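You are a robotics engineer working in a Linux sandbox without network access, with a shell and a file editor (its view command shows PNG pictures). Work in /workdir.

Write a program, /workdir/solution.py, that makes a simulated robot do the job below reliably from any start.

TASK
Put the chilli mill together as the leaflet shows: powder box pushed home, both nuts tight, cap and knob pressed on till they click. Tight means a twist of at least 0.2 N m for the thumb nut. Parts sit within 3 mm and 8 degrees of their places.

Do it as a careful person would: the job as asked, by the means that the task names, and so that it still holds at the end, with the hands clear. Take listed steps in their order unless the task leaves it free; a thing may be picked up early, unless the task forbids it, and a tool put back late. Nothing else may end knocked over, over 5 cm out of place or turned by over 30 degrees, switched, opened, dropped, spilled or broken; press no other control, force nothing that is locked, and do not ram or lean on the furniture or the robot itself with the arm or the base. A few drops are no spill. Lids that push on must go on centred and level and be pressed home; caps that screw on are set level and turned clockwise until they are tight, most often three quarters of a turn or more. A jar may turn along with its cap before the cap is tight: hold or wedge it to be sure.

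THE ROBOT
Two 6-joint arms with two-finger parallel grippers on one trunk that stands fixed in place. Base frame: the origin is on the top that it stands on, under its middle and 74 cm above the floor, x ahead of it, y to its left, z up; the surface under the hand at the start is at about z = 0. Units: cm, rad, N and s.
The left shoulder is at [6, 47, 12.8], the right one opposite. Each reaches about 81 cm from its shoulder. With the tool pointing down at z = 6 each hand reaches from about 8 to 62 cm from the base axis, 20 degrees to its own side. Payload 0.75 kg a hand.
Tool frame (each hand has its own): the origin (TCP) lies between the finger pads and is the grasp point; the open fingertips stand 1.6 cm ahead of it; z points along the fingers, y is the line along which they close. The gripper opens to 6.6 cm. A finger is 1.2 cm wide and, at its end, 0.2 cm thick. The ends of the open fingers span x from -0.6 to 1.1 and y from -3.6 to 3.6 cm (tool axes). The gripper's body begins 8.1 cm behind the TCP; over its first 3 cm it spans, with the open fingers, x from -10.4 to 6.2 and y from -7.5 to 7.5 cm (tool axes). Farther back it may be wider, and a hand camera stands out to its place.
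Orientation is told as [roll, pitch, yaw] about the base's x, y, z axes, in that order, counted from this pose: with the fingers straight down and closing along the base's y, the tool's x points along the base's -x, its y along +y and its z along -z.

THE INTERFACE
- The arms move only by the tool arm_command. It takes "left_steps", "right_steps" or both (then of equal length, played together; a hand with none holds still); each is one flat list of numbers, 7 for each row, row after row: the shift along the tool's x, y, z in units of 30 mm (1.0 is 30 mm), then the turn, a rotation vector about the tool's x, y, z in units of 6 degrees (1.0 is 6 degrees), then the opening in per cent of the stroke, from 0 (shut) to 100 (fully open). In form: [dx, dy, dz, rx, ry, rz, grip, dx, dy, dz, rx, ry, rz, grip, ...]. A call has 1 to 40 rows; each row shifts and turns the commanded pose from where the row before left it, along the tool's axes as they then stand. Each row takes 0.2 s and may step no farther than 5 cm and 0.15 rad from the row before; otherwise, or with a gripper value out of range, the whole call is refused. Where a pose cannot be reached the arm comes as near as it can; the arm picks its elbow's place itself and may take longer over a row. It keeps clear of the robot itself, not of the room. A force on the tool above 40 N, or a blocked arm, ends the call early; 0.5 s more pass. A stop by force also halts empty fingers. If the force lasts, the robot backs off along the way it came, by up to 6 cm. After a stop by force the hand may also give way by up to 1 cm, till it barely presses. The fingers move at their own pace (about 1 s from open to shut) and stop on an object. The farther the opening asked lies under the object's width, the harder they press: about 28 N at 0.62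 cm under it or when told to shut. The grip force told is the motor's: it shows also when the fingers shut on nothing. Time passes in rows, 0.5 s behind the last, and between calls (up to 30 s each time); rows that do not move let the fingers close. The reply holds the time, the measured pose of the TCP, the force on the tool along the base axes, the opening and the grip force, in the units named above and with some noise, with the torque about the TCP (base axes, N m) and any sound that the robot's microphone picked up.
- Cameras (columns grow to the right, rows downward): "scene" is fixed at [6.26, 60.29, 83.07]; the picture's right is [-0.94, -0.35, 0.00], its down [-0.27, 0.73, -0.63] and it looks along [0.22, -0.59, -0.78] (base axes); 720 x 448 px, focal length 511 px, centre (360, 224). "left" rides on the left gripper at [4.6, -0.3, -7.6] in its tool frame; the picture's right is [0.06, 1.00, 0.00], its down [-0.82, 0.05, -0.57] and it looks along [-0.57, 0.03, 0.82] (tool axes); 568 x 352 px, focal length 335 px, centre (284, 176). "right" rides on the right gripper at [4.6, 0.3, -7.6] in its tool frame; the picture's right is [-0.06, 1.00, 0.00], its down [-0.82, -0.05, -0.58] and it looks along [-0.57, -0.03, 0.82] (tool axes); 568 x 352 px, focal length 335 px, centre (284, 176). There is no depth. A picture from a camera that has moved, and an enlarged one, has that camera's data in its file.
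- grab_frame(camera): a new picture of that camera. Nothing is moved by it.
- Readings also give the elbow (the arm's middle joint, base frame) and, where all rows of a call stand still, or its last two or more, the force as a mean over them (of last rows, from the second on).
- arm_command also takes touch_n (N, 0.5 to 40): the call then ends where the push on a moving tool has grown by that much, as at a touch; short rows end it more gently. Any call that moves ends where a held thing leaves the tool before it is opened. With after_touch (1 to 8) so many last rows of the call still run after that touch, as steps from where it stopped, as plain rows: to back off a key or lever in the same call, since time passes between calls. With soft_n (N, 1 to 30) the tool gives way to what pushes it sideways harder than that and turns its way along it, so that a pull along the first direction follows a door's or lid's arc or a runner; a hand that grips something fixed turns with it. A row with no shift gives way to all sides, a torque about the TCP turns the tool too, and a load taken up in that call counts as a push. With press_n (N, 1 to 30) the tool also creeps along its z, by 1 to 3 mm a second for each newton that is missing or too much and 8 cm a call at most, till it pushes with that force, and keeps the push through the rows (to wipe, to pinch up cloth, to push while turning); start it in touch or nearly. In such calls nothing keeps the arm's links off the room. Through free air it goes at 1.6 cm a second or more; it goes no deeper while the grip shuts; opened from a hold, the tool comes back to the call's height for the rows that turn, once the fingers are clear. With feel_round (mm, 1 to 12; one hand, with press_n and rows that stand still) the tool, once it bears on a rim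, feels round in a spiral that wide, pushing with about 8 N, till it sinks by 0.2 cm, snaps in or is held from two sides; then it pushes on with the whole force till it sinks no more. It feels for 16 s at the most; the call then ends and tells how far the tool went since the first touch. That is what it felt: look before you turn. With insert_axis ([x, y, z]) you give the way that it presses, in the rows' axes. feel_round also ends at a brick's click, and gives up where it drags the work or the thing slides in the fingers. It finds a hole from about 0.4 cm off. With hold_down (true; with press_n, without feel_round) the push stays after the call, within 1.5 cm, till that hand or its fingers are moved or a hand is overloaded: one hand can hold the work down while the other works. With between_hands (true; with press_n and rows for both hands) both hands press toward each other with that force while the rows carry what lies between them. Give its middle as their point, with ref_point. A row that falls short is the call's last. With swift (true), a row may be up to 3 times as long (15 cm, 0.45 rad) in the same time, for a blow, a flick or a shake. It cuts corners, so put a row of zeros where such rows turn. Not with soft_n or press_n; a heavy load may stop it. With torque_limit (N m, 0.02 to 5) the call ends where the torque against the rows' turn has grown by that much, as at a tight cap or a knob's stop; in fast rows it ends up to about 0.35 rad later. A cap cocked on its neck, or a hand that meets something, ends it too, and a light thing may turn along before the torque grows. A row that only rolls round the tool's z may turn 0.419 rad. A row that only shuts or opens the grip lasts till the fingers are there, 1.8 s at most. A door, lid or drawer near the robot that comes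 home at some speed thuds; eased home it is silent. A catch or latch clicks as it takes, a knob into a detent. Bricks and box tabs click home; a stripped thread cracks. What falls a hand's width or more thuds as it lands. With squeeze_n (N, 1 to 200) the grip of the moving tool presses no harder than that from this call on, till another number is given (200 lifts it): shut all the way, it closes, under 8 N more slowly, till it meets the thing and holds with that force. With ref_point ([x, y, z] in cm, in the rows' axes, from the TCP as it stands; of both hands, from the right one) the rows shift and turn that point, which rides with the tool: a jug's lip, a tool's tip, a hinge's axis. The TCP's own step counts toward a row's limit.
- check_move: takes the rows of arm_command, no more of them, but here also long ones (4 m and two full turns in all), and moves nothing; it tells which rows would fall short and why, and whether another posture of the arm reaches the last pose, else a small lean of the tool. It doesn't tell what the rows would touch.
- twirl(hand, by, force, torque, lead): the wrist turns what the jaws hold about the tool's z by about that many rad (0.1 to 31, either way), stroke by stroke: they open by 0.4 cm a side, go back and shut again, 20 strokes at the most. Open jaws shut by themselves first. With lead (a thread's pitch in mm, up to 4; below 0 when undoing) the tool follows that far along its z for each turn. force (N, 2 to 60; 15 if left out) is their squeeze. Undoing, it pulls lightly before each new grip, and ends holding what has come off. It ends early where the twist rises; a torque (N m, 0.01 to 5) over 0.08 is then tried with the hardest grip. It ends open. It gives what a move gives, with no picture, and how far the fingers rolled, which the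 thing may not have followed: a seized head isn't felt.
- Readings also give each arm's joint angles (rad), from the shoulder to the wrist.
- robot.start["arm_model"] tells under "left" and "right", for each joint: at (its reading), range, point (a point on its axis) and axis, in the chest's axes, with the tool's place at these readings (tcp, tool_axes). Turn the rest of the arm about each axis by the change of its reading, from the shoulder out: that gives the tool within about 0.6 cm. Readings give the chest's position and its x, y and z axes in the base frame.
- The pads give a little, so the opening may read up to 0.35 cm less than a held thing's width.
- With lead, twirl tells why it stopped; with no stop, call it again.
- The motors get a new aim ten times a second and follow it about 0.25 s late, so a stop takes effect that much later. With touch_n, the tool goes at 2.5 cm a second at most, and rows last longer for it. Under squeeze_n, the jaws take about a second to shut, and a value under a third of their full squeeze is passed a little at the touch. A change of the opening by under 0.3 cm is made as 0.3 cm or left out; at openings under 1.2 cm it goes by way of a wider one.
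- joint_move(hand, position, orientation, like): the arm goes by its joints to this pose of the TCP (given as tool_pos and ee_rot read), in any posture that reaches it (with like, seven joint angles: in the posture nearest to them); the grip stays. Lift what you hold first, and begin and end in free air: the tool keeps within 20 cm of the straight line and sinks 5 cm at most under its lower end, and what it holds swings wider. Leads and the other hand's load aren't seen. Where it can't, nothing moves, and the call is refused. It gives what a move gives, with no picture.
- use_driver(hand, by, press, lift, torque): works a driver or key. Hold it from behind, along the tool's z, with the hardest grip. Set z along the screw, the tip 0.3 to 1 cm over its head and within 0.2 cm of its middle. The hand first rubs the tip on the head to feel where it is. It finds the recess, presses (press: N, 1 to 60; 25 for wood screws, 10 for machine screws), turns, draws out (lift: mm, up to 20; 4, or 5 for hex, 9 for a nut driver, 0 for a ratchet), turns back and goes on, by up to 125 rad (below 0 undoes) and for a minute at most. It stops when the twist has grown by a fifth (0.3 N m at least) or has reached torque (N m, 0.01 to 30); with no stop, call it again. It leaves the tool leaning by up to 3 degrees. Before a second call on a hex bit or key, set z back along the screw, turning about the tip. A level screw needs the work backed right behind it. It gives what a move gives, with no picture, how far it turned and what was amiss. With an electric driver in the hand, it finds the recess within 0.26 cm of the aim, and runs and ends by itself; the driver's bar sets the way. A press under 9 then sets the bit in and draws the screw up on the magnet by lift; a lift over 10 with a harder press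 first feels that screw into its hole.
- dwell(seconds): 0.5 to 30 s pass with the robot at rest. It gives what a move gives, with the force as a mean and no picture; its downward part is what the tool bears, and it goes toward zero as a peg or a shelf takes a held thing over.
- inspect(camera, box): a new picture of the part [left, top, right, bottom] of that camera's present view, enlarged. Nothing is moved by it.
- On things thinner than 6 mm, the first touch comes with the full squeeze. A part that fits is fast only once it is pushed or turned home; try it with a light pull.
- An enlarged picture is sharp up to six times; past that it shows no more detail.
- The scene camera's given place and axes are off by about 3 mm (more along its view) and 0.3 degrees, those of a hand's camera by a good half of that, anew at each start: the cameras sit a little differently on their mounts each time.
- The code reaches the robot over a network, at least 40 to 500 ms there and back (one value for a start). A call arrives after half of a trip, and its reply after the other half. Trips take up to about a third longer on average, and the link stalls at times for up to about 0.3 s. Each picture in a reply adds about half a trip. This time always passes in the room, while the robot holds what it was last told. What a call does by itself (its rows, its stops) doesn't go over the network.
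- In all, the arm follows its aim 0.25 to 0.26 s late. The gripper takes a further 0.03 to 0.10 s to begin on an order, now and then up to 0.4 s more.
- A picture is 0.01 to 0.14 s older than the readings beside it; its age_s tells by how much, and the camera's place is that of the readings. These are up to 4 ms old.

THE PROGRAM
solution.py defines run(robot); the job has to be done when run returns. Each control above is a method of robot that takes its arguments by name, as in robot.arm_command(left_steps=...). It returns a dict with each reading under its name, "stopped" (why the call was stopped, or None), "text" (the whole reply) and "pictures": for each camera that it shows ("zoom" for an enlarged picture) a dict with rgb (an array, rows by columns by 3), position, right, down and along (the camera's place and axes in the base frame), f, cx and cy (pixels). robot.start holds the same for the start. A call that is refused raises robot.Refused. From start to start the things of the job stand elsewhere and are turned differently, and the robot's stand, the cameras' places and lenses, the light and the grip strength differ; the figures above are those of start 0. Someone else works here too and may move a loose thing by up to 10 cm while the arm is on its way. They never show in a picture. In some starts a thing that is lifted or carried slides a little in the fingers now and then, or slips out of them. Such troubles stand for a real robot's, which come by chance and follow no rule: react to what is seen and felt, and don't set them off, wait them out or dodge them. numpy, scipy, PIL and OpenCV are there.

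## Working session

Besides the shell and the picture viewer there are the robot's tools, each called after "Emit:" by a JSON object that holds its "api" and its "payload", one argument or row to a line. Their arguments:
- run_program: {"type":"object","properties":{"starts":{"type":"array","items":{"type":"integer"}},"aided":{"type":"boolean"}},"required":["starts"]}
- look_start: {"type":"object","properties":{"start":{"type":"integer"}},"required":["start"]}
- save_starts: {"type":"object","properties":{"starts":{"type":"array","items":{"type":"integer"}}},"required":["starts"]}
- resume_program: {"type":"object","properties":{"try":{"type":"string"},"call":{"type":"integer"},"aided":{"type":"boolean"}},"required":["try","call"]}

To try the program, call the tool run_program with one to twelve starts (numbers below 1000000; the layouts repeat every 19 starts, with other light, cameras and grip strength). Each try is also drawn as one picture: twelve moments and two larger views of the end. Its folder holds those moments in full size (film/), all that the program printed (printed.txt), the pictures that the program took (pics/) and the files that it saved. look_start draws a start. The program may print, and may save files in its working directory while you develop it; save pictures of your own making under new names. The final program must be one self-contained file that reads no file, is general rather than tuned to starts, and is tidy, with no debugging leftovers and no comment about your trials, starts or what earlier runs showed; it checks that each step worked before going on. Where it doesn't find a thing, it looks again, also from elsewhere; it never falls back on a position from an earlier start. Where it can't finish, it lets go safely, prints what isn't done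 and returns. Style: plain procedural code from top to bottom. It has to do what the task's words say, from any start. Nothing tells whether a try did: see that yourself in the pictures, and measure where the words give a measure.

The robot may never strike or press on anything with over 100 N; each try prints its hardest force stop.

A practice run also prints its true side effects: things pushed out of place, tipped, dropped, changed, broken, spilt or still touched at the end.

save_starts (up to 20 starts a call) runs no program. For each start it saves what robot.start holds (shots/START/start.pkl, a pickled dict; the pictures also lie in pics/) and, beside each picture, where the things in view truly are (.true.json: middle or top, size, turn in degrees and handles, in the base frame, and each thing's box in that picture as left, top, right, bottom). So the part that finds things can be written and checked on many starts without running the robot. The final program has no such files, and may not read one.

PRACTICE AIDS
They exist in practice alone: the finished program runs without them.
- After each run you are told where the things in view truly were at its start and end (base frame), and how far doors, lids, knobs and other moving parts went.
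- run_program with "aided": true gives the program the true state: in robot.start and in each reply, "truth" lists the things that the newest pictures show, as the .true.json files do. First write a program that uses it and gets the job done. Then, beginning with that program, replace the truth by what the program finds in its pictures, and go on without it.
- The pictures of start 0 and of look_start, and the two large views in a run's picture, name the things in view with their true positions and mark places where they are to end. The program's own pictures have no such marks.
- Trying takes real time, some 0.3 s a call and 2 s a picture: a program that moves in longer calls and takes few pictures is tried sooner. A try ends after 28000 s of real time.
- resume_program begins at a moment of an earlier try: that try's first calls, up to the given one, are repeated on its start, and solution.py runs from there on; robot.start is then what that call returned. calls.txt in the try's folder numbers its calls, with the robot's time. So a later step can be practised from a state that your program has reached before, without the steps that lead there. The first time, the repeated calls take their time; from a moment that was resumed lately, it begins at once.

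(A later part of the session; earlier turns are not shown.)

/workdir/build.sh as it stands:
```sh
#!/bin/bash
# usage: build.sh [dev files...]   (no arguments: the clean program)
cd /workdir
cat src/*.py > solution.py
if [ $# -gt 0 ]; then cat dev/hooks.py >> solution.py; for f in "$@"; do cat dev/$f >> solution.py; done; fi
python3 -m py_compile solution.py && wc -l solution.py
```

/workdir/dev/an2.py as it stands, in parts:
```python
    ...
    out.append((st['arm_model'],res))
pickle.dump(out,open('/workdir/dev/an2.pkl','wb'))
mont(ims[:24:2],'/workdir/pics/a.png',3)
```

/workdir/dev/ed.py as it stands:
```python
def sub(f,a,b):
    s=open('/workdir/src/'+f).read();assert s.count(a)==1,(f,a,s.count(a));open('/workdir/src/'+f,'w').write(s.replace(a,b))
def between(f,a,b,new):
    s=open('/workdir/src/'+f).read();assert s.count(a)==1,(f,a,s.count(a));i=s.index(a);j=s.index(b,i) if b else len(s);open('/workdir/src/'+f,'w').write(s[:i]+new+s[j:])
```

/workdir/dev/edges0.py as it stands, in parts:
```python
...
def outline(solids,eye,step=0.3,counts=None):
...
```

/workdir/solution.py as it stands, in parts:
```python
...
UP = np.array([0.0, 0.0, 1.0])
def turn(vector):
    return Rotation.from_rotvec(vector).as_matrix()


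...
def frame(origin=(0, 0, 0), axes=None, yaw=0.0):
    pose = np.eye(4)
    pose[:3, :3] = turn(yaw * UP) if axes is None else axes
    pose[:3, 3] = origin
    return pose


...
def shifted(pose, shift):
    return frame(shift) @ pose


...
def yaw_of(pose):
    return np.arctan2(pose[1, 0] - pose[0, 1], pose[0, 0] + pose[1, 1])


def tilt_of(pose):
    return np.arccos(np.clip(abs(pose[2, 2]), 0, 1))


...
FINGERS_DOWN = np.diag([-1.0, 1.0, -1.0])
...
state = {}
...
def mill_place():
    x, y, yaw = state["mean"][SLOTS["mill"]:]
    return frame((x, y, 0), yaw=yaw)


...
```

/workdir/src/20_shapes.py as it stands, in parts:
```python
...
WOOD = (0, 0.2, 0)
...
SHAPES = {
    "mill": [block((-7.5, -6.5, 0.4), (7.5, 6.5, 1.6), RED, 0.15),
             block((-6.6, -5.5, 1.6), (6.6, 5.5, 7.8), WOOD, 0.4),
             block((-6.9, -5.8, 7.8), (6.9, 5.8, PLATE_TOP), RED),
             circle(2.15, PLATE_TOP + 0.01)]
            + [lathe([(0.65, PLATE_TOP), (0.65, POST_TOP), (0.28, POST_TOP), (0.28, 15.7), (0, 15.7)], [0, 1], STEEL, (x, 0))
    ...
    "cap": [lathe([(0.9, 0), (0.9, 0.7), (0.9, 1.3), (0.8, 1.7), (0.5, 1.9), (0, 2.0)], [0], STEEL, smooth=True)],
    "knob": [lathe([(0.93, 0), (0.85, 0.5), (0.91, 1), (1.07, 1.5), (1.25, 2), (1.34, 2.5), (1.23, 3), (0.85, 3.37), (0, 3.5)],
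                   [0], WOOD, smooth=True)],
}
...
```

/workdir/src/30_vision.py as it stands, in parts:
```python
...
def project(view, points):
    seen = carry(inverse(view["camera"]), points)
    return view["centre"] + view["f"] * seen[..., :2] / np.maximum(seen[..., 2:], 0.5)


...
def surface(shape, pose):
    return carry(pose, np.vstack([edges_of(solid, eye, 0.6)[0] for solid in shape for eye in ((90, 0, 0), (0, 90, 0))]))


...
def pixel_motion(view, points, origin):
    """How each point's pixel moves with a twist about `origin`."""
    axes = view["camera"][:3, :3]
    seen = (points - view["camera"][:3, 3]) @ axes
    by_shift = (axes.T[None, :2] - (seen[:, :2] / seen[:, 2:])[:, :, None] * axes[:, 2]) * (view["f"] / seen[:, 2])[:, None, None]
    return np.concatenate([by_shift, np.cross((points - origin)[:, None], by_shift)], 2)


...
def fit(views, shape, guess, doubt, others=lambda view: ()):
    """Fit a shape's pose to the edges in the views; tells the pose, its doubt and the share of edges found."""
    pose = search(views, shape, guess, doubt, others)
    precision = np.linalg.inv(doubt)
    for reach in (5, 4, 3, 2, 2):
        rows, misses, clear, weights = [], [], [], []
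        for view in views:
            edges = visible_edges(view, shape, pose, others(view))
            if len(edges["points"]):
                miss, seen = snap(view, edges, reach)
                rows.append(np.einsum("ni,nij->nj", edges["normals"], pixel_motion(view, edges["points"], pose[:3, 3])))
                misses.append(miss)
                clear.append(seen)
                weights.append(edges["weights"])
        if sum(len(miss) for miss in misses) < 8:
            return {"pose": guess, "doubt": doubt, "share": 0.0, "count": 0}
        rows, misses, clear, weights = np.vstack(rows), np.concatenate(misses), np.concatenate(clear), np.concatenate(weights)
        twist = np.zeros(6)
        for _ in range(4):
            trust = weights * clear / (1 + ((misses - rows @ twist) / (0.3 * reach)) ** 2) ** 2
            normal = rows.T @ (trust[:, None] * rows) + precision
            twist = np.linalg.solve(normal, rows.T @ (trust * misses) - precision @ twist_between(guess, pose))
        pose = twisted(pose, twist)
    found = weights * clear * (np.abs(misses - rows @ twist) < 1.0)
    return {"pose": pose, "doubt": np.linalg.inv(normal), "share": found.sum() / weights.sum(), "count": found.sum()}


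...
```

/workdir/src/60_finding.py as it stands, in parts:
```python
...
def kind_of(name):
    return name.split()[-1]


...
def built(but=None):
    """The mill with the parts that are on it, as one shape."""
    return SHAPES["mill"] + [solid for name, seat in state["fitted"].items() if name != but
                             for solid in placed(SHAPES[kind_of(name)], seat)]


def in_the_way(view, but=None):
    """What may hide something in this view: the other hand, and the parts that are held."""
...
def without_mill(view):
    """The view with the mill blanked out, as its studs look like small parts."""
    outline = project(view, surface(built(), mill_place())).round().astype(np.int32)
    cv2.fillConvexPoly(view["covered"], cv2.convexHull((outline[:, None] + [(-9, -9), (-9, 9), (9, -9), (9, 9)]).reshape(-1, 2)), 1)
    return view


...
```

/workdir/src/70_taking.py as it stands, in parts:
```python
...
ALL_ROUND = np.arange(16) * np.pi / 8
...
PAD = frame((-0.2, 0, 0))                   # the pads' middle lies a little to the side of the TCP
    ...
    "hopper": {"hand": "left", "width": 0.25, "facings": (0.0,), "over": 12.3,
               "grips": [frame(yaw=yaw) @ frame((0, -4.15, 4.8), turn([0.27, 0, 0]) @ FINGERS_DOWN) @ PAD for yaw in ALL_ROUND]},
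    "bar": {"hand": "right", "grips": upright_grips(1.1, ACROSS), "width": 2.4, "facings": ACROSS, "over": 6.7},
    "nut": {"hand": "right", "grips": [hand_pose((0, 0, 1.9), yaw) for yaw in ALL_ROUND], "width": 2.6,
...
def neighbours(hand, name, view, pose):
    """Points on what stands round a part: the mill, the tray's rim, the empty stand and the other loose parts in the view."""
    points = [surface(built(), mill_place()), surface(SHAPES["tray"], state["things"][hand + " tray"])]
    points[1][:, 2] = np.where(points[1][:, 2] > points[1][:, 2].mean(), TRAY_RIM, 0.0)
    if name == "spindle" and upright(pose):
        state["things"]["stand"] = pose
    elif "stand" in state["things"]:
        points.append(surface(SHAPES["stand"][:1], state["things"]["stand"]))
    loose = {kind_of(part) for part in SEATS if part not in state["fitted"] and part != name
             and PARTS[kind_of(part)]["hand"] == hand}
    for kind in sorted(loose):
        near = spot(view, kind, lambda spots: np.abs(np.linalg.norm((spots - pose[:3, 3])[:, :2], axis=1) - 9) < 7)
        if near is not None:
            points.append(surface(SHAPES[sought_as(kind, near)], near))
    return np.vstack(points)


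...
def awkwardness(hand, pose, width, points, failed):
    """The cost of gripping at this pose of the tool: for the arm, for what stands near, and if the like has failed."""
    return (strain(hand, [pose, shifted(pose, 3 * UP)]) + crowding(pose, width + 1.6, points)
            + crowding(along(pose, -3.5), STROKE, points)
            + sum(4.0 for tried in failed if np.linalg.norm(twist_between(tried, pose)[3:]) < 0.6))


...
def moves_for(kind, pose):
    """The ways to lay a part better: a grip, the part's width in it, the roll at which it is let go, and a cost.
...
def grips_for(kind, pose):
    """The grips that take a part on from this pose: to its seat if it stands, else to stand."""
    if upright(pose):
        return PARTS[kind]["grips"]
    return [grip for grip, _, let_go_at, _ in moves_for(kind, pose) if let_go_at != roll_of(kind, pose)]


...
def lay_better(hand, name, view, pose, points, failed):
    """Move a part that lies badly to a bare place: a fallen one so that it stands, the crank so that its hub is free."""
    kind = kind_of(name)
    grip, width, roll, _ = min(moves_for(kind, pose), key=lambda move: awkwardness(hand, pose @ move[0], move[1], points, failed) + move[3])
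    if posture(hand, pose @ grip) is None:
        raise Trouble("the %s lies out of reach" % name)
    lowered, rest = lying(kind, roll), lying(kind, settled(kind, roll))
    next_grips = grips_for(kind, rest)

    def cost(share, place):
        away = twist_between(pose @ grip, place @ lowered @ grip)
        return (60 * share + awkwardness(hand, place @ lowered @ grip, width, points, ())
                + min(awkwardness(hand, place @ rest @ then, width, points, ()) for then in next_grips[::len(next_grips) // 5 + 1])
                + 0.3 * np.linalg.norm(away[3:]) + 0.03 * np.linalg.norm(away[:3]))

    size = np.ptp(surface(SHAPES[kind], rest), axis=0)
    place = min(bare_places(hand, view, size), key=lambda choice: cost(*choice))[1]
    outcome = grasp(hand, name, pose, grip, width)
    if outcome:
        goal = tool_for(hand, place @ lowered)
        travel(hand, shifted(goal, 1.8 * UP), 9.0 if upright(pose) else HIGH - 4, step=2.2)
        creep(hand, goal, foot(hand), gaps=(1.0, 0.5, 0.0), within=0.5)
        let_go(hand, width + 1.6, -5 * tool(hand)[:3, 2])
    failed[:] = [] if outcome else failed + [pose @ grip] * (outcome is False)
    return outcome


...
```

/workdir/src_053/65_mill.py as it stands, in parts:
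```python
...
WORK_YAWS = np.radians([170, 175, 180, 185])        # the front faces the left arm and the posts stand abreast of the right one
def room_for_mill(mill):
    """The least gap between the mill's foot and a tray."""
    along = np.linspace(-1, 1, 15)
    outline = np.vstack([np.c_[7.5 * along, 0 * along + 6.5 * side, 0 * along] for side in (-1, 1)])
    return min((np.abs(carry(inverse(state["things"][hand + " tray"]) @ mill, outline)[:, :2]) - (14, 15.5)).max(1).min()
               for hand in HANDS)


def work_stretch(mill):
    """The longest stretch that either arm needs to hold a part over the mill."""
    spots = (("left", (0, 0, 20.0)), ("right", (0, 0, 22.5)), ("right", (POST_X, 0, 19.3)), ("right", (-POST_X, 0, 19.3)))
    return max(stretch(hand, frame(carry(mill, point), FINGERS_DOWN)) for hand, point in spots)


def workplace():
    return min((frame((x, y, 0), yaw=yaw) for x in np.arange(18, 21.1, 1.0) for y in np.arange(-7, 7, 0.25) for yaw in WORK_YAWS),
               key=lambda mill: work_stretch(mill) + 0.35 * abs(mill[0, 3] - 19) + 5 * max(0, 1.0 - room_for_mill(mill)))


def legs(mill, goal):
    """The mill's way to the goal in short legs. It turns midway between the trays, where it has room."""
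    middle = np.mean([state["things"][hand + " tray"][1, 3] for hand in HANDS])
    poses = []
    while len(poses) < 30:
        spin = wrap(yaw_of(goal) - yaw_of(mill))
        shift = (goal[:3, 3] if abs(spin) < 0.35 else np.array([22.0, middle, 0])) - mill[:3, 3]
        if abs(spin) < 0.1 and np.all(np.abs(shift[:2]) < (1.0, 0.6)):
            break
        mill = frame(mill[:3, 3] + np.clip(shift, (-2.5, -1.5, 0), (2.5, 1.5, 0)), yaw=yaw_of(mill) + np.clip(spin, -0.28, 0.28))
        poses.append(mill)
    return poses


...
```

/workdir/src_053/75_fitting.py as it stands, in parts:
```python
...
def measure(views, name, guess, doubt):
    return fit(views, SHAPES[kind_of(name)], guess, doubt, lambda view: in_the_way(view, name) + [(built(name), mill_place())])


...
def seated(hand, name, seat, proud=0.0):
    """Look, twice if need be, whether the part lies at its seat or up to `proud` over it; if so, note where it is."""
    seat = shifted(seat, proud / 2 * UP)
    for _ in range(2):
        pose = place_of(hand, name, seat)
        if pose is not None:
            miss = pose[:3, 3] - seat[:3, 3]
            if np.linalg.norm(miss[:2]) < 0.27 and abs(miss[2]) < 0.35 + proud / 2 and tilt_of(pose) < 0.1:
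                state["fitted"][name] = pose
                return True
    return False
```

```bash
cd /workdir && grep -h "screw" runs/056_*/log.txt | sed 's/ z[0-9.]*//g' | cut -c1-250; for s in 40 42 45; do grep -B5 -A1 LIFTOFF runs/056_start$s/log.txt | cut -c1-190; echo; done
```

```text
 413   606   screw 0.35 5.42:0.03 5.39:0.10/12 5.39:0.03/12 5.38:0.07/12 5.39:0.04/12 5.39:0.04/12 5.39:0.08/12 5.40:-0.06S/13 0.04:0.25/32 0.04:0.24 0.04:0.16 0.04:0.15 0.04:0.02 0.04:0.20 0.04:0.29 0.04:0.32 0.04:0.33 0.04:0.38
 531   819   screw 0.36 5.38:0.04 5.40:0.01/12 5.39:0.06/12 5.39:0.02/12 5.40:0.00/12 5.39:0.05/12 5.39:0.02/13 5.39:-0.14S/11 0.04:0.27/33 0.04:0.34 0.04:0.39
 430   667   screw 0.33 5.39:0.00 5.40:0.02/11 5.39:0.04/13 5.40:0.02/12 5.40:0.04/11 5.40:0.01/12 5.40:0.03/11 5.39:-0.08S/11 0.04:0.27/33 0.04:0.25 0.04:0.31 0.04:0.19 0.04:0.19 0.04:0.01 0.04:0.08 0.04:0.19 0.04:0.23 0.04:0.24 0.04:0.34 0.04:0.32
 541   845   screw 0.33 5.40:0.01 5.40:0.02/13 5.40:0.01/13 5.40:0.06/12 5.39:0.02/12 5.39:0.06/12 5.39:0.02/12 5.40:-0.06S/12 0.04:0.23/32 0.04:0.31 0.04:0.35
 433   566   screw 0.35 5.38:0.02 5.40:0.02/13 5.39:0.02/12 5.40:0.01/12 5.39:0.03/11 5.39:0.03/12 5.39:0.07/12 5.40:-0.12S/7 0.04:0.31/33 0.04:0.31 0.04:0.34 0.04:0.37
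 566   765   screw 0.32 5.39:0.03 5.39:0.05/11 5.40:0.06/11 5.39:0.05/12 5.40:0.00/12 5.40:0.02/12 5.39:-0.02/11 5.40:-0.07S/12 0.04:0.26/32 0.04:0.24 0.04:0.23 0.04:0.17 0.04:0.13 0.04:0.08 0.04:0.20 0.04:0.25 0.04:0.37
 412   596   screw 0.34 5.42:0.04 5.39:0.03/12 5.39:0.06/12 5.39:0.01/12 5.39:0.04/13 5.40:0.02/12 5.40:0.04/12 5.40:-0.02S/4 0.04:0.19/32 0.04:0.27 0.04:0.16 0.04:0.10 0.04:0.15 0.04:0.18 0.04:0.18 0.04:0.25 0.04:0.28 0.04:0.28 0.04:0.40
 461   636   screw 0.29 5.40:0.04 5.39:0.09/12 5.39:0.01/11 5.39:0.03/12 5.40:0.07/12 5.39:0.08/13 5.39:0.04/12 5.39:-0.01S/7 0.04:0.13/31 0.04:0.21 0.04:0.24 0.04:0.35
 573   790   screw 0.35 5.39:0.02 5.40:0.04/12 5.39:0.05/12 5.40:0.06/12 5.40:0.03/12 5.40:0.02/11 5.40:0.01/12 5.39:0.02S/3 0.04:0.33/32 0.04:0.38
 428   549   screw 0.34 5.39:0.01 5.40:0.08/12 5.40:0.03/12 5.40:0.01/10 5.40:0.00/11 5.39:0.02/11 5.40:0.06/12 5.40:-0.14S/8 0.04:0.22/32 0.04:0.26 0.04:0.30 0.04:0.34 0.04:0.35
 550   742   screw 0.34 5.42:0.04 5.39:0.05/11 5.40:0.02/12 5.40:0.02/12 5.40:0.06/13 5.40:0.03/12 5.39:0.07/12 5.40:0.02S/4 0.04:0.14/32 0.04:0.05 0.04:0.09 0.04:0.21 0.04:0.23 0.04:0.25 0.04:0.31 0.04:0.33 0.04:0.36
 158   243   gauge ring (-0.01 0.37 11.57 y22.5 t0.7) -> 0.57/91 (-0.12 0.01 11.64 y22.5 t0.6) 0.67/104 (-0.12 -0.00 11.71 y22.6 t2.3) REL [-0.1  -0.02] y-65 t1 z[11.5, 13.7] r0.74/271 l0.61
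 165   250   gauge ring (-0.12 0.02 9.34 y22.5 t0.3) -> 0.52/81 (-0.11 -0.01 9.25 y22.5 t1.0) 0.56/88 (-0.11 -0.03 9.25 y22.5 t1.6) REL [-0.1  -0.02] y-66 t1 z[9.1, 11.3] r0.77/267 l0.58/106
 170   261   enter 0.80 True in 5 calls (-0.01 0.17 8.29 y22.4 t0.5) [0.2, -6.9, 7.3] 4.01
 172   263   lowered (-0.01 0.28 8.17 y22.5 t1.0) [-2.3, -0.1, 10.5] 3.98
 174   263   gauge ring (-0.01 0.28 8.17 y22.5 t1.0) -> 0.30/31 (-0.04 0.10 7.80 y22.4 t0.7) 0.59/74 (-0.03 -0.08 8.22 y22.4 t12.6) REL [-0.02  0.1 ] y-67 t12 z[7.6, 10.7] r0.73/258 l0.55/96
 174   263   LIFTOFF
 179   271   gauge ring (-0.24 -0.04 11.37 y23.0 t12.3) -> 0.21/32 (-0.24 0.07 11.60 y23.0 t12.3) 0.61/96 (-0.26 0.38 11.45 y22.6 t2.6) REL [-0.24  0.27] y-67 t3 z[11.1, 13.5] r0.75/272 l0.6

 205   268     seen hopper (40.38 30.96 0.52 y-0.0 t0.4) 1.70 
 217   279   grasp hopper 0.25 True shut 0.30 short -0.14
 223   290   gauge hopper (-0.24 0.05 13.32 y45.0 t0.7) -> 0.79/170 (-0.26 -0.21 13.44 y44.8 t0.7) 0.79/170 (-0.25 -0.23 13.45 y45.1 t1.3) REL [-0.27 -0.17] y-40 t1 z[13.2, 18.2] r0.74/291 l
 231   296   gauge hopper (-0.07 0.08 10.67 y45.3 t0.0) -> 0.77/161 (0.04 0.05 10.61 y45.2 t0.6) 0.78/163 (0.03 0.03 10.62 y45.1 t0.7) REL [0.07 0.12] y-40 t1 z[10.3, 15.3] r0.70/253 l0.71/1
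 239   316   enter 1.30 False in 8 calls (-0.04 0.00 9.87 y45.2 t0.4) [-1.1, 1.5, 10.4] 0.3
 239   316   LIFTOFF
 244   322   gauge hopper (-0.10 0.02 12.61 y45.3 t0.4) -> 0.63/136 (-0.09 0.15 12.65 y45.4 t0.3) 0.63/136 (-0.10 0.15 12.65 y45.3 t0.3) REL [-0.02  0.1 ] y-39 t0 z[12.5, 17.4] r0.71/283 l0.

 259   331   gauge bar (-0.00 -0.19 20.37 y179.7 t0.1) -> 0.65/144 (-0.06 -0.27 20.37 y179.8 t1.5) 0.75/164 (-0.02 -0.28 20.41 y179.4 t2.6) REL [ 0.04 -0.2 ] y-1 t2 z[20.2, 21.2] l0.59/219 r
 262   333   gauge bar (-0.02 -0.08 20.34 y-179.9 t0.3) -> 0.74/163 (0.01 -0.07 20.37 y-179.7 t0.3) 0.72/159 (0.01 -0.07 20.37 y-179.7 t0.4) REL [-0.02  0.1 ] y0 t0 z[20.2, 21.0] l0.60/223 r
 266   338   enter 5.75 True in 4 calls (0.08 0.04 19.20 y-179.7 t0.1) [4.1, 13.0, 2.0] 2.36
 270   342   enter 4.35 True in 4 calls (-0.02 0.02 17.77 y180.0 t0.2) [4.2, 13.4, 2.4] 2.36
 279   362   enter 2.75 False in 9 calls (0.00 -0.04 16.68 y180.0 t0.2) [0.1, 2.5, 0.9] 2.36
 279   362   LIFTOFF
 284   366   gauge bar (-0.11 -0.12 20.11 y-180.0 t0.6) -> 0.74/162 (-0.22 -0.11 20.10 y180.0 t0.7) 0.74/162 (-0.22 -0.11 20.11 y179.9 t0.9) REL [-0.1  -0.02] y0 t0 z[20.0, 20.8] l0.60/219 r
```

View /workdir/runs/056_start45/film.png

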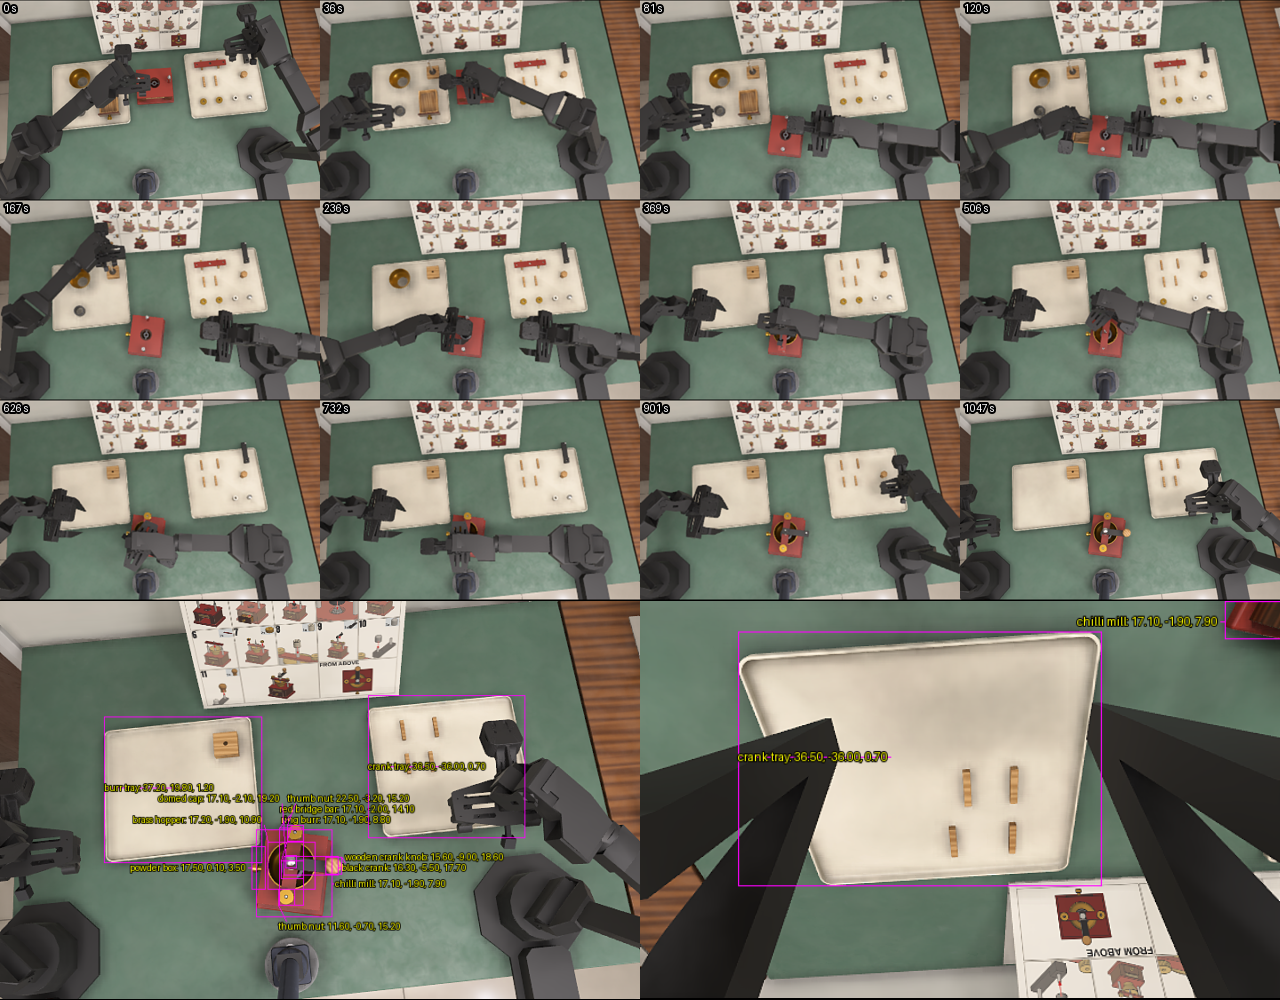

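```bash
cd /workdir/dev && cat > /tmp/e.py <<'EOF'
import sys;sys.path.insert(0,'/workdir/dev')
from ed import *
sub('75_fitting.py','''    seat = shifted(seat, proud / 2 * UP)
    for _ in range(2):''','''    seat = shifted(seat, proud / 2 * UP)
    lean = tilt_of(state["fitted"]["crank"]) if name == "knob" else 0.0
    for _ in range(2):''')
sub('75_fitting.py','''            if np.linalg.norm(miss[:2]) < 0.27 and abs(miss[2]) < 0.35 + proud / 2 and tilt_of(pose) < 0.1:''','''            if np.linalg.norm(miss[:2]) < 0.27 + lean and abs(miss[2]) < 0.35 + proud / 2 and tilt_of(pose) < 0.1 + lean:''')
EOF
python3 /tmp/e.py; cd .. && ./build.sh; python3 -m pyflakes solution.py 2>&1 | head; awk 'length>125 {print FILENAME":"FNR": "length}' src/*.py | tr '\n' ' '; python3 - <<'EOF'
import ast,re
s=open('/workdir/solution.py').read();t=ast.parse(s)
names=[n.name for n in t.body if isinstance(n,ast.FunctionDef)]
for n in t.body:
    if isinstance(n,ast.Assign):
        for x in n.targets: names+=[y.id for y in ast.walk(x) if isinstance(y,ast.Name)]
print([n for n in set(names) if len(re.findall(r'\b%s\b'%n,s))<2]); print([n for n in set(names) if names.count(n)>1])
EOF
grep -n "#" solution.py | grep -v -- "-----" | cut -c1-170
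```

```text
2145 solution.py
python3.13: No module named pyflakes
src/20_shapes.py:74: 127 src/30_vision.py:163: 130 src/30_vision.py:270: 126 src/60_finding.py:264: 132 src/65_mill.py:3: 127 src/65_mill.py:21: 130 src/65_mill.py:34: 129 src/70_taking.py:21: 129 src/70_taking.py:57: 126 src/70_taking.py:225: 140 src/70_taking.py:234: 131 src/75_fitting.py:33: 127 ['run']
['SHAPES']
94:# Tints: the least step in lightness, redness and yellowness that a material makes against plain ground.
171:# How a part may lie after a fall: its roll about its own x, and for each such roll the places to pinch it and its widths
172:# there, along that x and across it, where the fingers can take it so.
186:# Paints: bounds on lightness, redness and yellowness, counted from the tray's, and the share of a part that has them.
202:# Where each part belongs, in the mill's frame: its front is -y and the crank points to the back.
565:STROKE = 6.6                                # widest opening of the fingers
566:FINGERTIP = 1.75                            # how far the fingertips stand ahead of the TCP
567:WRIST, REACH = 20.0, 59.7                   # from the wrist to the TCP; from the shoulder to the wrist, kept off straight
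568:SAG = 1.3                                   # how far under its way a loaded hand may pass
570:FRICTION = np.array([2.0, 17.0, 6.0, 3.5, 5.0, 2.5]) / 1000     # how far each joint trails its aim, in rad
571:FINE = np.array([0.7, 0, 0, 0, 0, 0])                           # how much of that a small correction allows for
572:RUBBING = np.array([0.8, 0, 0, 0.8, 0.8, 0.8])                  # and a rub, in which the arm keeps bearing down
874:# The readings are off by an offset in each joint and in each hand camera's mount. A Kalman filter learns these,
875:# together with the mill's place (x, y, yaw), from every picture in which the mill is fitted.
960:    # The picture's place is newer than the last reading, but differs from it by a steady shift that is learned here.
979:HIGH = 24.0                                 # at this height the empty fingers clear everything on the table
980:STANCES = ((0, 7), (0.25, 11), (0.45, 16))  # for a look at the mill: the hand's lean, and how far it stands back
982:# How each thing is sought: the height of its foot, the yaws to try, and the least rating that counts as found.
997:FAINT = ("spacer", "cap")                   # on their sides these hardly stand out from the tray
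1263:WORK_YAWS = np.radians([170, 175, 180, 185])        # the front faces the left arm and the posts stand abreast of the right one
1376:ACROSS = (0.0, np.pi)                       # facing along the posts, square to the view of the hand that watches
1377:BESIDE_POSTS = (-2.3, -1.57, -0.85, 0.85, 1.57, 2.3)      # the facings at which a leaning hand clears them
1378:PAD = frame((-0.2, 0, 0))                   # the pads' middle lies a little to the side of the TCP
1385:# For each part: the hand that fits it, the tool's possible poses on it, its width there, the ways that the tool
1386:# may face at the mill, and the height over its seat at which it is brought in.
1507:    if short < (0.4 if upright(pose) and kind != "bar" else 0.9):       # by what lies low, the fingertips may meet the tray
1566:        pinch = frame((0, SHAPES[kind][0]["profile"][-1, 0], long / 2)) if wide else pinches[0]      # over the bore
1782:# For each part that goes on from above: the height over its seat at which it is first measured, the fits that it
1783:# passes on its way down (height, width of the search, turn of the search), and the height at which it is let go.
1795:STUDS = 1.85                                # how high the studs stand over the posts
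1796:ROLL_END = 2.7                              # how far the last joint turns either way in a stroke
1797:NUT_GAP = 3.5                               # at this opening the fingers clear both the nut and the spindle
1798:TIGHT = 0.22                                # N m as read: what the task asks, and the wrist's own friction
1799:BOX_CORNER = np.array([3.6, 5.8, 0.0])      # the corner of the box that goes in first
2085:# The parts in the leaflet's order, each with its step and the point of the mill that the other hand watches meanwhile.
```

```bash
cd /workdir/dev && cat > /tmp/e.py <<'EOF'
import sys;sys.path.insert(0,'/workdir/dev')
from ed import *
open('/workdir/src/00_head.py','w').write('''"""Put the chilli mill together as its leaflet shows.

Things are found by fitting their shapes to the hand cameras' pictures. The mill is drawn to where both hands reach it;
then one hand fits each part while the other hand's camera watches, and each step is checked before the next."""

import cv2
import numpy as np
from scipy.interpolate import CubicSpline
from scipy.spatial.transform import Rotation

''')
sub('20_shapes.py','''(0.93, 0), (0.85, 0.5), (0.91, 1), (1.07, 1.5), (1.25, 2), (1.34, 2.5), (1.23, 3), (0.85, 3.37), (0, 3.5)],
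                   [0], WOOD, smooth=True)],''','''(0.93, 0), (0.85, 0.5), (0.91, 1), (1.07, 1.5), (1.25, 2), (1.34, 2.5), (1.23, 3), (0.85, 3.37),
                    (0, 3.5)], [0], WOOD, smooth=True)],''')
sub('30_vision.py','''    by_shift = (axes.T[None, :2] - (seen[:, :2] / seen[:, 2:])[:, :, None] * axes[:, 2]) * (view["f"] / seen[:, 2])[:, None, None]
''','''    flat, scale = seen[:, :2] / seen[:, 2:], view["f"] / seen[:, 2]
    by_shift = (axes.T[None, :2] - flat[:, :, None] * axes[:, 2]) * scale[:, None, None]
''')
sub('30_vision.py','''        rows, misses, clear, weights = np.vstack(rows), np.concatenate(misses), np.concatenate(clear), np.concatenate(weights)
''','''        rows, misses, clear, weights = (np.concatenate(each) for each in (rows, misses, clear, weights))
''')
sub('60_finding.py','''    outline = project(view, surface(built(), mill_place())).round().astype(np.int32)
    cv2.fillConvexPoly(view["covered"], cv2.convexHull((outline[:, None] + [(-9, -9), (-9, 9), (9, -9), (9, 9)]).reshape(-1, 2)), 1)
''','''    widened = project(view, surface(built(), mill_place()))[:, None] + [(-9, -9), (-9, 9), (9, -9), (9, 9)]
    cv2.fillConvexPoly(view["covered"], cv2.convexHull(widened.reshape(-1, 2).astype(np.int32)), 1)
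''')
sub('65_mill.py','''WORK_YAWS = np.radians([170, 175, 180, 185])        # the front faces the left arm and the posts stand abreast of the right one''',
'''WORK_YAWS = np.radians([170, 175, 180, 185])        # so turned, the mill's front faces the left arm''')
sub('65_mill.py','''    return min((frame((x, y, 0), yaw=yaw) for x in np.arange(18, 21.1, 1.0) for y in np.arange(-7, 7, 0.25) for yaw in WORK_YAWS),
               key=lambda mill: work_stretch(mill) + 0.35 * abs(mill[0, 3] - 19) + 5 * max(0, 1.0 - room_for_mill(mill)))
''','''    def cost(mill):
        return work_stretch(mill) + 0.35 * abs(mill[0, 3] - 19) + 5 * max(0, 1.0 - room_for_mill(mill))

    places = [frame((x, y, 0), yaw=yaw) for x in range(18, 22) for y in np.arange(-7, 7, 0.25) for yaw in WORK_YAWS]
    return min(places, key=cost)
''')
sub('65_mill.py','''        mill = frame(mill[:3, 3] + np.clip(shift, (-2.5, -1.5, 0), (2.5, 1.5, 0)), yaw=yaw_of(mill) + np.clip(spin, -0.28, 0.28))
''','''        shift, spin = np.clip(shift, (-2.5, -1.5, 0), (2.5, 1.5, 0)), np.clip(spin, -0.28, 0.28)
        mill = frame(mill[:3, 3] + shift, yaw=yaw_of(mill) + spin)
''')
sub('70_taking.py','''               "grips": [frame(yaw=yaw) @ frame((0, -4.15, 4.8), turn([0.27, 0, 0]) @ FINGERS_DOWN) @ PAD for yaw in ALL_ROUND]},''',
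'''               "grips": [frame(yaw=yaw) @ frame((0, -4.15, 4.8), turn([0.27, 0, 0]) @ FINGERS_DOWN) @ PAD
                         for yaw in ALL_ROUND]},''')
sub('70_taking.py','''    """Points on what stands round a part: the mill, the tray's rim, the empty stand and the other loose parts in the view."""''',
'''    """Points on what stands round a part: the mill, the tray's rim, the empty stand and other loose parts in the view."""''')
sub('70_taking.py','''    grip, width, roll, _ = min(moves_for(kind, pose), key=lambda move: awkwardness(hand, pose @ move[0], move[1], points, failed) + move[3])
''','''    grip, width, roll, _ = min(moves_for(kind, pose),
                               key=lambda move: awkwardness(hand, pose @ move[0], move[1], points, failed) + move[3])
''')
sub('70_taking.py','''    next_grips = grips_for(kind, rest)
''','''    next_grips = grips_for(kind, rest)
    next_grips = next_grips[::len(next_grips) // 5 + 1]
''')
sub('70_taking.py','for then in next_grips[::len(next_grips) // 5 + 1])','for then in next_grips)')
sub('75_fitting.py','''    return fit(views, SHAPES[kind_of(name)], guess, doubt, lambda view: in_the_way(view, name) + [(built(name), mill_place())])''',
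'''    mill = (built(name), mill_place())
    return fit(views, SHAPES[kind_of(name)], guess, doubt, lambda view: in_the_way(view, name) + [mill])''')
EOF
python3 /tmp/e.py; cd .. && ./build.sh; awk 'length>124 {print FILENAME":"FNR": "length}' src/*.py | tr '\n' ' '; head -n 14 solution.py; cp -r src src_057
cat > dev/mem.sh <<'EOF'
#!/bin/bash
# log memory use once a minute
while true; do echo "$(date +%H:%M) avail $(free -m | awk 'NR==2{print $7}') $(ps -eo rss,comm --sort=-rss | awk 'NR>1 && NR<13 && $1>30000 {printf "%d ", $1/1024}')" >> /workdir/dev/mem.log; sleep 60; done
EOF
chmod +x dev/mem.sh; nohup setsid dev/mem.sh >/dev/null 2>&1 &
```

```text
2159 solution.py
src/20_shapes.py:45: 125 src/30_vision.py:138: 125 src/70_taking.py:102: 125 src/70_taking.py:185: 125 src/70_taking.py:191: 125 src/70_taking.py:196: 125 src/70_taking.py:208: 125 src/80_steps.py:108: 125 """Put the chilli mill together as its leaflet shows.

Things are found by fitting their shapes to the hand cameras' pictures. The mill is drawn to where both hands reach it;
then one hand fits each part while the other hand's camera watches, and each step is checked before the next."""

import cv2
import numpy as np
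from scipy.interpolate import CubicSpline
from scipy.spatial.transform import Rotation

# ---------------------------------------------------------------- geometry

UP = np.array([0.0, 0.0, 1.0])
```

Emit:
{"api": "run_program", "payload": {
  "starts": [103,104,105,106,107]
}}

```text
start 103: the program ran to its end; ended at 1675 s after 1215 calls; force stops 0; side effects: none; picture: runs/057_start103/film.png
truly, at the start (base frame, cm): chilli mill middle [30.7, 3.5, 7.9], turned -98.0 degrees; powder box middle [26.1, 24.3, 2.4], turned -90.0 degrees; burr spindle middle [40.2, 21.8, 7.5], turned -90.0 degrees; ring burr middle [25.3, 36.3, 1.5], turned -90.0 degrees; brass hopper middle [37.8, 34.8, 2.8], turned -90.0 degrees; red bridge bar middle [40.5, -20.5, 1.6], turned -90.0 degrees; black crank middle [34.3, -41.8, 2.6], turned -121.0 degrees; thumb nut middle [24.5, -15.5, 1.1], turned -90.0 degrees; thumb nut middle [24.5, -22.0, 1.1], turned -90.0 degrees; wooden crank knob middle [34.1, -33.5, 2.2], turned -90.0 degrees; crank tray middle [32.0, -25.5, 0.7], turned -90.0 degrees; leaflet middle [57.7, 2.6, 13.3], turned -90.0 degrees; burr tray middle [32.3, 31.8, 1.2], turned -90.0 degrees
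truly, at the end (base frame, cm): chilli mill middle [19.0, -0.9, 7.9], turned 169.0 degrees; powder box middle [19.3, 1.1, 3.5], turned 169.0 degrees; burr spindle middle [18.9, -1.0, 12.8], turned -101.0 degrees; ring burr middle [18.9, -1.0, 8.8], turned -79.0 degrees; brass hopper middle [18.9, -1.0, 10.9], turned 131.0 degrees; red bridge bar middle [18.9, -1.0, 14.1], turned 169.0 degrees; white spacer middle [18.9, -1.0, 15.5], turned -145.0 degrees; black crank middle [18.3, -4.5, 17.7], turned -101.0 degrees; thumb nut middle [13.5, 0.1, 15.2], turned 87.0 degrees; thumb nut middle [24.5, -2.0, 15.2], turned -156.0 degrees; domed cap middle [18.9, -1.1, 19.2], turned -145.0 degrees; wooden crank knob middle [17.6, -8.0, 18.6], turned -121.0 degrees; burr tray middle [32.2, 31.8, 1.2], turned -90.0 degrees; crank tray middle [32.1, -25.5, 0.7], turned -90.0 degrees; top lunch tin middle [15.5, -68.5, 2.3], turned -90.0 degrees
Stopped: the knob is not in its place. Not done: knob.

start 104: the program ran to its end; ended at 1176 s after 810 calls; force stops 0; side effects: none; picture: runs/057_start104/film.png
truly, at the start (base frame, cm): chilli mill middle [31.2, 2.5, 7.9], turned -7.0 degrees; powder box middle [24.6, 23.7, 2.4], turned -91.0 degrees; burr spindle middle [38.6, 21.0, 7.5], turned -91.0 degrees; ring burr middle [23.9, 35.7, 1.5], turned -91.0 degrees; brass hopper middle [36.3, 34.0, 2.8], turned -91.0 degrees; red bridge bar middle [40.0, -23.2, 1.6], turned -92.0 degrees; white spacer middle [23.7, -30.6, 1.4], turned -92.0 degrees; black crank middle [40.8, -36.9, 1.8], turned 97.0 degrees; thumb nut middle [24.3, -17.6, 1.1], turned -92.0 degrees; thumb nut middle [24.0, -24.1, 1.1], turned -92.0 degrees; domed cap middle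 [23.5, -36.5, 1.4], turned -92.0 degrees; wooden crank knob middle [33.0, -35.9, 2.2], turned -92.0 degrees; crank tray middle [31.3, -27.9, 0.7], turned -92.0 degrees; leaflet middle [57.7, 1.6, 13.3], turned -91.0 degrees; burr tray middle [30.8, 31.1, 1.2], turned -91.0 degrees
truly, at the end (base frame, cm): chilli mill middle [18.2, -1.1, 7.9], turned 173.0 degrees; powder box middle [18.4, 1.0, 3.5], turned 173.0 degrees; burr spindle middle [18.2, -1.1, 12.8], turned 174.0 degrees; ring burr middle [18.2, -1.0, 8.8], turned -80.0 degrees; brass hopper middle [18.1, -1.0, 10.9], turned 129.0 degrees; red bridge bar middle [18.2, -1.0, 14.1], turned 173.0 degrees; white spacer middle [18.2, -1.1, 15.5], turned -144.0 degrees; black crank middle [17.9, -4.6, 17.7], turned -96.0 degrees; thumb nut middle [12.6, -0.4, 15.2], turned -175.0 degrees; thumb nut middle [23.7, -1.8, 15.2], turned -151.0 degrees; domed cap middle [18.2, -1.1, 19.2], turned -117.0 degrees; wooden crank knob middle [17.5, -8.2, 18.6], turned -113.0 degrees; crank tray middle [31.3, -27.9, 0.7], turned -92.0 degrees; burr tray middle [30.8, 31.1, 1.2], turned -91.0 degrees; top lunch tin middle [15.5, -68.5, 2.3], turned -90.0 degrees
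The mill is put together.

start 105: the program ran to its end; ended at 1445 s after 894 calls; force stops 0; side effects: none; picture: runs/057_start105/film.png
truly, at the start (base frame, cm): chilli mill middle [31.2, 9.5, 7.9], turned -27.0 degrees; powder box middle [24.3, 30.2, 2.4], turned -94.0 degrees; burr spindle middle [38.2, 26.9, 7.5], turned -94.0 degrees; ring burr middle [24.1, 42.3, 1.5], turned -94.0 degrees; brass hopper middle [36.5, 40.0, 2.8], turned -94.0 degrees; red bridge bar middle [40.0, -16.0, 1.6], turned -90.0 degrees; white spacer middle [24.0, -24.0, 1.4], turned -90.0 degrees; black crank middle [40.4, -34.4, 1.8], turned 171.0 degrees; thumb nut middle [24.0, -11.0, 1.1], turned -90.0 degrees; thumb nut middle [24.0, -17.5, 1.1], turned -90.0 degrees; wooden crank knob middle [33.5, -29.0, 2.2], turned -90.0 degrees; crank tray middle [31.5, -21.0, 0.7], turned -90.0 degrees; leaflet middle [58.6, 8.0, 13.3], turned -91.0 degrees; burr tray middle [30.8, 37.4, 1.2], turned -94.0 degrees
truly, at the end (base frame, cm): chilli mill middle [18.9, 1.0, 7.9], turned 179.0 degrees; powder box middle [18.8, 3.1, 3.5], turned 179.0 degrees; burr spindle middle [18.9, 1.1, 12.8], turned 0.0 degrees; ring burr middle [18.9, 1.0, 8.8], turned -104.0 degrees; brass hopper middle [19.0, 1.0, 10.9], turned 135.0 degrees; red bridge bar middle [18.9, 1.1, 14.1], turned 179.0 degrees; white spacer middle [18.9, 1.1, 15.5], turned -137.0 degrees; black crank middle [19.0, -2.4, 17.7], turned -90.0 degrees; thumb nut middle [13.3, 1.1, 15.2], turned -55.0 degrees; thumb nut middle [24.5, 1.0, 15.2], turned 145.0 degrees; domed cap middle [19.0, 1.0, 19.2], turned -136.0 degrees; wooden crank knob middle [19.0, -6.0, 18.7], turned -113.0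 degrees; burr tray middle [30.8, 37.4, 1.2], turned -94.0 degrees; crank tray middle [31.5, -21.0, 0.7], turned -90.0 degrees; top lunch tin middle [15.5, -63.5, 2.3], turned -90.0 degrees
The mill is put together.

start 106: the program ran to its end; ended at 1045 s after 787 calls; force stops 0; side effects: none; picture: runs/057_start106/film.png
truly, at the start (base frame, cm): chilli mill middle [26.5, -4.8, 7.9], turned -58.0 degrees; powder box middle [25.0, 15.1, 2.4], turned -89.0 degrees; burr spindle middle [39.2, 13.0, 7.5], turned -89.0 degrees; ring burr middle [23.8, 27.1, 1.5], turned -89.0 degrees; brass hopper middle [36.4, 25.9, 2.8], turned -89.0 degrees; red bridge bar middle [40.0, -31.0, 1.6], turned -90.0 degrees; white spacer middle [24.0, -39.0, 1.4], turned -90.0 degrees; black crank middle [42.5, -44.0, 1.8], turned -72.0 degrees; thumb nut middle [24.0, -26.0, 1.1], turned -90.0 degrees; thumb nut middle [24.0, -32.5, 1.1], turned -90.0 degrees; domed cap middle [24.0, -45.0, 1.4], turned -90.0 degrees; wooden crank knob middle [33.5, -44.0, 2.2], turned -90.0 degrees; crank tray middle [31.5, -36.0, 0.7], turned -90.0 degrees; burr tray middle [30.9, 22.8, 1.2], turned -89.0 degrees; leaflet middle [58.5, -6.1, 13.3], turned -89.0 degrees
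truly, at the end (base frame, cm): chilli mill middle [18.3, -1.1, 7.9], turned 173.0 degrees; powder box middle [18.6, 0.9, 3.5], turned 173.0 degrees; burr spindle middle [18.3, -1.2, 12.8], turned -97.0 degrees; ring burr middle [18.2, -1.1, 8.8], turned 130.0 degrees; brass hopper middle [18.2, -1.1, 10.9], turned 160.0 degrees; red bridge bar middle [18.3, -1.2, 14.1], turned 173.0 degrees; white spacer middle [18.3, -1.2, 15.5], turned -142.0 degrees; black crank middle [17.8, -4.7, 17.7], turned -97.0 degrees; thumb nut middle [12.7, -0.5, 15.2], turned 145.0 degrees; thumb nut middle [23.8, -1.8, 15.2], turned -161.0 degrees; domed cap middle [18.3, -1.3, 19.2], turned -100.0 degrees; wooden crank knob middle [17.4, -8.3, 18.6], turned -97.0 degrees; crank tray middle [31.5, -36.0, 0.7], turned -90.0 degrees; burr tray middle [30.9, 22.8, 1.2], turned -89.0 degrees
The mill is put together.

start 107: the program ran to its end; ended at 1196 s after 780 calls; force stops 0; side effects: none; picture: runs/057_start107/film.png
truly, at the start (base frame, cm): chilli mill middle [33.4, 5.9, 7.9], turned 138.0 degrees; powder box middle [30.4, 25.5, 2.4], turned -90.0 degrees; burr spindle middle [44.5, 23.0, 7.5], turned -90.0 degrees; ring burr middle [29.5, 37.5, 1.5], turned -90.0 degrees; brass hopper middle [42.0, 36.0, 2.8], turned -90.0 degrees; red bridge bar middle [45.1, -22.9, 1.6], turned -92.0 degrees; white spacer middle [28.9, -30.3, 1.4], turned -92.0 degrees; black crank middle [37.7, -21.6, 2.6], turned -92.0 degrees; thumb nut middle [29.3, -17.3, 1.1], turned -92.0 degrees; thumb nut middle [29.1, -23.8, 1.1], turned -92.0 degrees; domed cap middle [28.7, -36.3, 1.4], turned -92.0 degrees; wooden crank knob middle [38.2, -35.6, 2.2],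 turned -92.0 degrees; crank tray middle [36.5, -27.6, 0.7], turned -92.0 degrees; burr tray middle [36.5, 33.0, 1.2], turned -90.0 degrees; leaflet middle [62.6, 2.9, 13.3], turned -91.0 degrees
truly, at the end (base frame, cm): chilli mill middle [19.9, -1.7, 7.9], turned 169.0 degrees; powder box middle [20.2, 0.4, 3.5], turned 169.0 degrees; burr spindle middle [19.9, -1.8, 12.8], turned -11.0 degrees; ring burr middle [19.8, -1.8, 8.8], turned -85.0 degrees; brass hopper middle [19.8, -1.7, 10.9], turned 127.0 degrees; red bridge bar middle [19.9, -1.8, 14.1], turned 169.0 degrees; white spacer middle [19.9, -1.8, 15.5], turned -148.0 degrees; black crank middle [19.2, -5.3, 17.7], turned -101.0 degrees; thumb nut middle [14.4, -0.6, 15.2], turned 27.0 degrees; thumb nut middle [25.3, -2.8, 15.2], turned -112.0 degrees; domed cap middle [19.9, -1.9, 19.2], turned -123.0 degrees; wooden crank knob middle [18.5, -8.8, 18.6], turned -120.0 degrees; crank tray middle [36.5, -27.6, 0.7], turned -92.0 degrees; burr tray middle [36.5, 33.0, 1.2], turned -90.0 degrees; top lunch tin middle [20.5, -68.5, 2.3], turned -90.0 degrees
The mill is put together.
```

```bash
cd /workdir; awk 'NR%8==1' dev/mem.log; ls runs/057_start103/pics | grep png | wc -l; ls runs/057_start103/pics | grep png | sed 's/.png//' | tr '\n' ' ' | cut -c1-4200; head -n 5 runs/057_start103/calls.txt
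```

```text
274
000_left 000_right 000_scene 002_right 004_left 007_left 010_left 012_left 015_left 017_right 020_right 022_right 025_right 027_left 030_left 038_left 041_left 043_left 046_left 048_left 051_left 053_left 056_left 058_left 060_left 063_left 065_left 067_left 070_left 072_left 074_left 080_left 084_right 086_left 089_left 091_left 1000_zoom 1002_right 1004_right 1020_right 1022_zoom 1023_right 1026_zoom 1027_right 1046_zoom 1047_right 1050_zoom 1051_right 105_zoom 106_left 1070_zoom 1071_right 1073_zoom 1074_right 1089_zoom 1090_right 1092_zoom 1093_right 1113_zoom 1114_right 1118_zoom 1119_right 1133_zoom 1134_right 1139_zoom 1140_right 1141_zoom 1142_right 1152_zoom 1153_right 1155_right 1157_right 1159_right 1171_right 1173_zoom 1174_right 1177_zoom 1178_right 117_zoom 1185_zoom 1186_right 118_left 1190_zoom 1191_right 1215_zoom 1216_right 1217_zoom 1218_right 1220_right 1222_right 1224_right 1236_right 1238_zoom 1239_right 1245_zoom 1246_right 1252_zoom 1253_right 1257_zoom 1258_right 1261_right 1263_right 1273_zoom 1274_right 1275_zoom 1276_right 1277_zoom 1278_right 135_zoom 136_left 140_right 142_left 144_left 146_left 163_left 165_zoom 166_left 173_zoom 174_left 181_zoom 182_left 188_zoom 189_left 191_left 194_left 196_left 208_left 210_zoom 211_left 217_zoom 218_left 225_zoom 226_left 231_zoom 232_left 235_left 237_left 239_left 255_left 257_zoom 258_left 266_zoom 267_left 273_zoom 274_left 280_zoom 281_left 284_left 286_right 289_right 291_right 307_right 309_zoom 310_right 312_zoom 313_right 332_zoom 333_right 335_zoom 336_right 343_zoom 344_right 347_zoom 348_right 353_zoom 354_right 356_right 358_right 361_right 376_right 378_zoom 379_right 384_zoom 385_right 395_right 404_right 413_right 422_right 431_right 440_right 448_right 457_right 465_right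 487_right 506_zoom 507_right 510_right 512_right 514_right 529_right 531_zoom 532_right 537_zoom 538_right 554_right 563_right 571_right 581_right 591_right 599_right 607_right 617_right 625_right 639_zoom 640_right 642_right 644_right 647_right 662_right 664_zoom 665_right 667_zoom 668_right 683_zoom 684_right 689_zoom 690_right 693_left 695_right 697_right 699_right 700_zoom 702_right 704_right 722_right 724_right 725_zoom 727_right 729_right 740_right 742_zoom 743_right 745_zoom 746_right 766_zoom 767_right 771_zoom 772_right 793_zoom 794_right 798_zoom 799_right 818_zoom 819_right 822_zoom 823_right 839_zoom 840_right 843_zoom 844_right 861_zoom 862_right 865_zoom 866_right 884_zoom 885_right 888_zoom 889_right 906_zoom 907_right 909_zoom 910_right 928_zoom 929_right 933_zoom 934_right 951_zoom 952_right 954_zoom 955_right 994_right 996_right 997_zoom 999_right 
1 2.3 s arm_command
2 2.4 s grab_frame
3 4.9 s arm_command
4 5.0 s grab_frame
5 7.9 s arm_commandawk: fatal: cannot open file `dev/mem.log' for reading: No such file or directory
```

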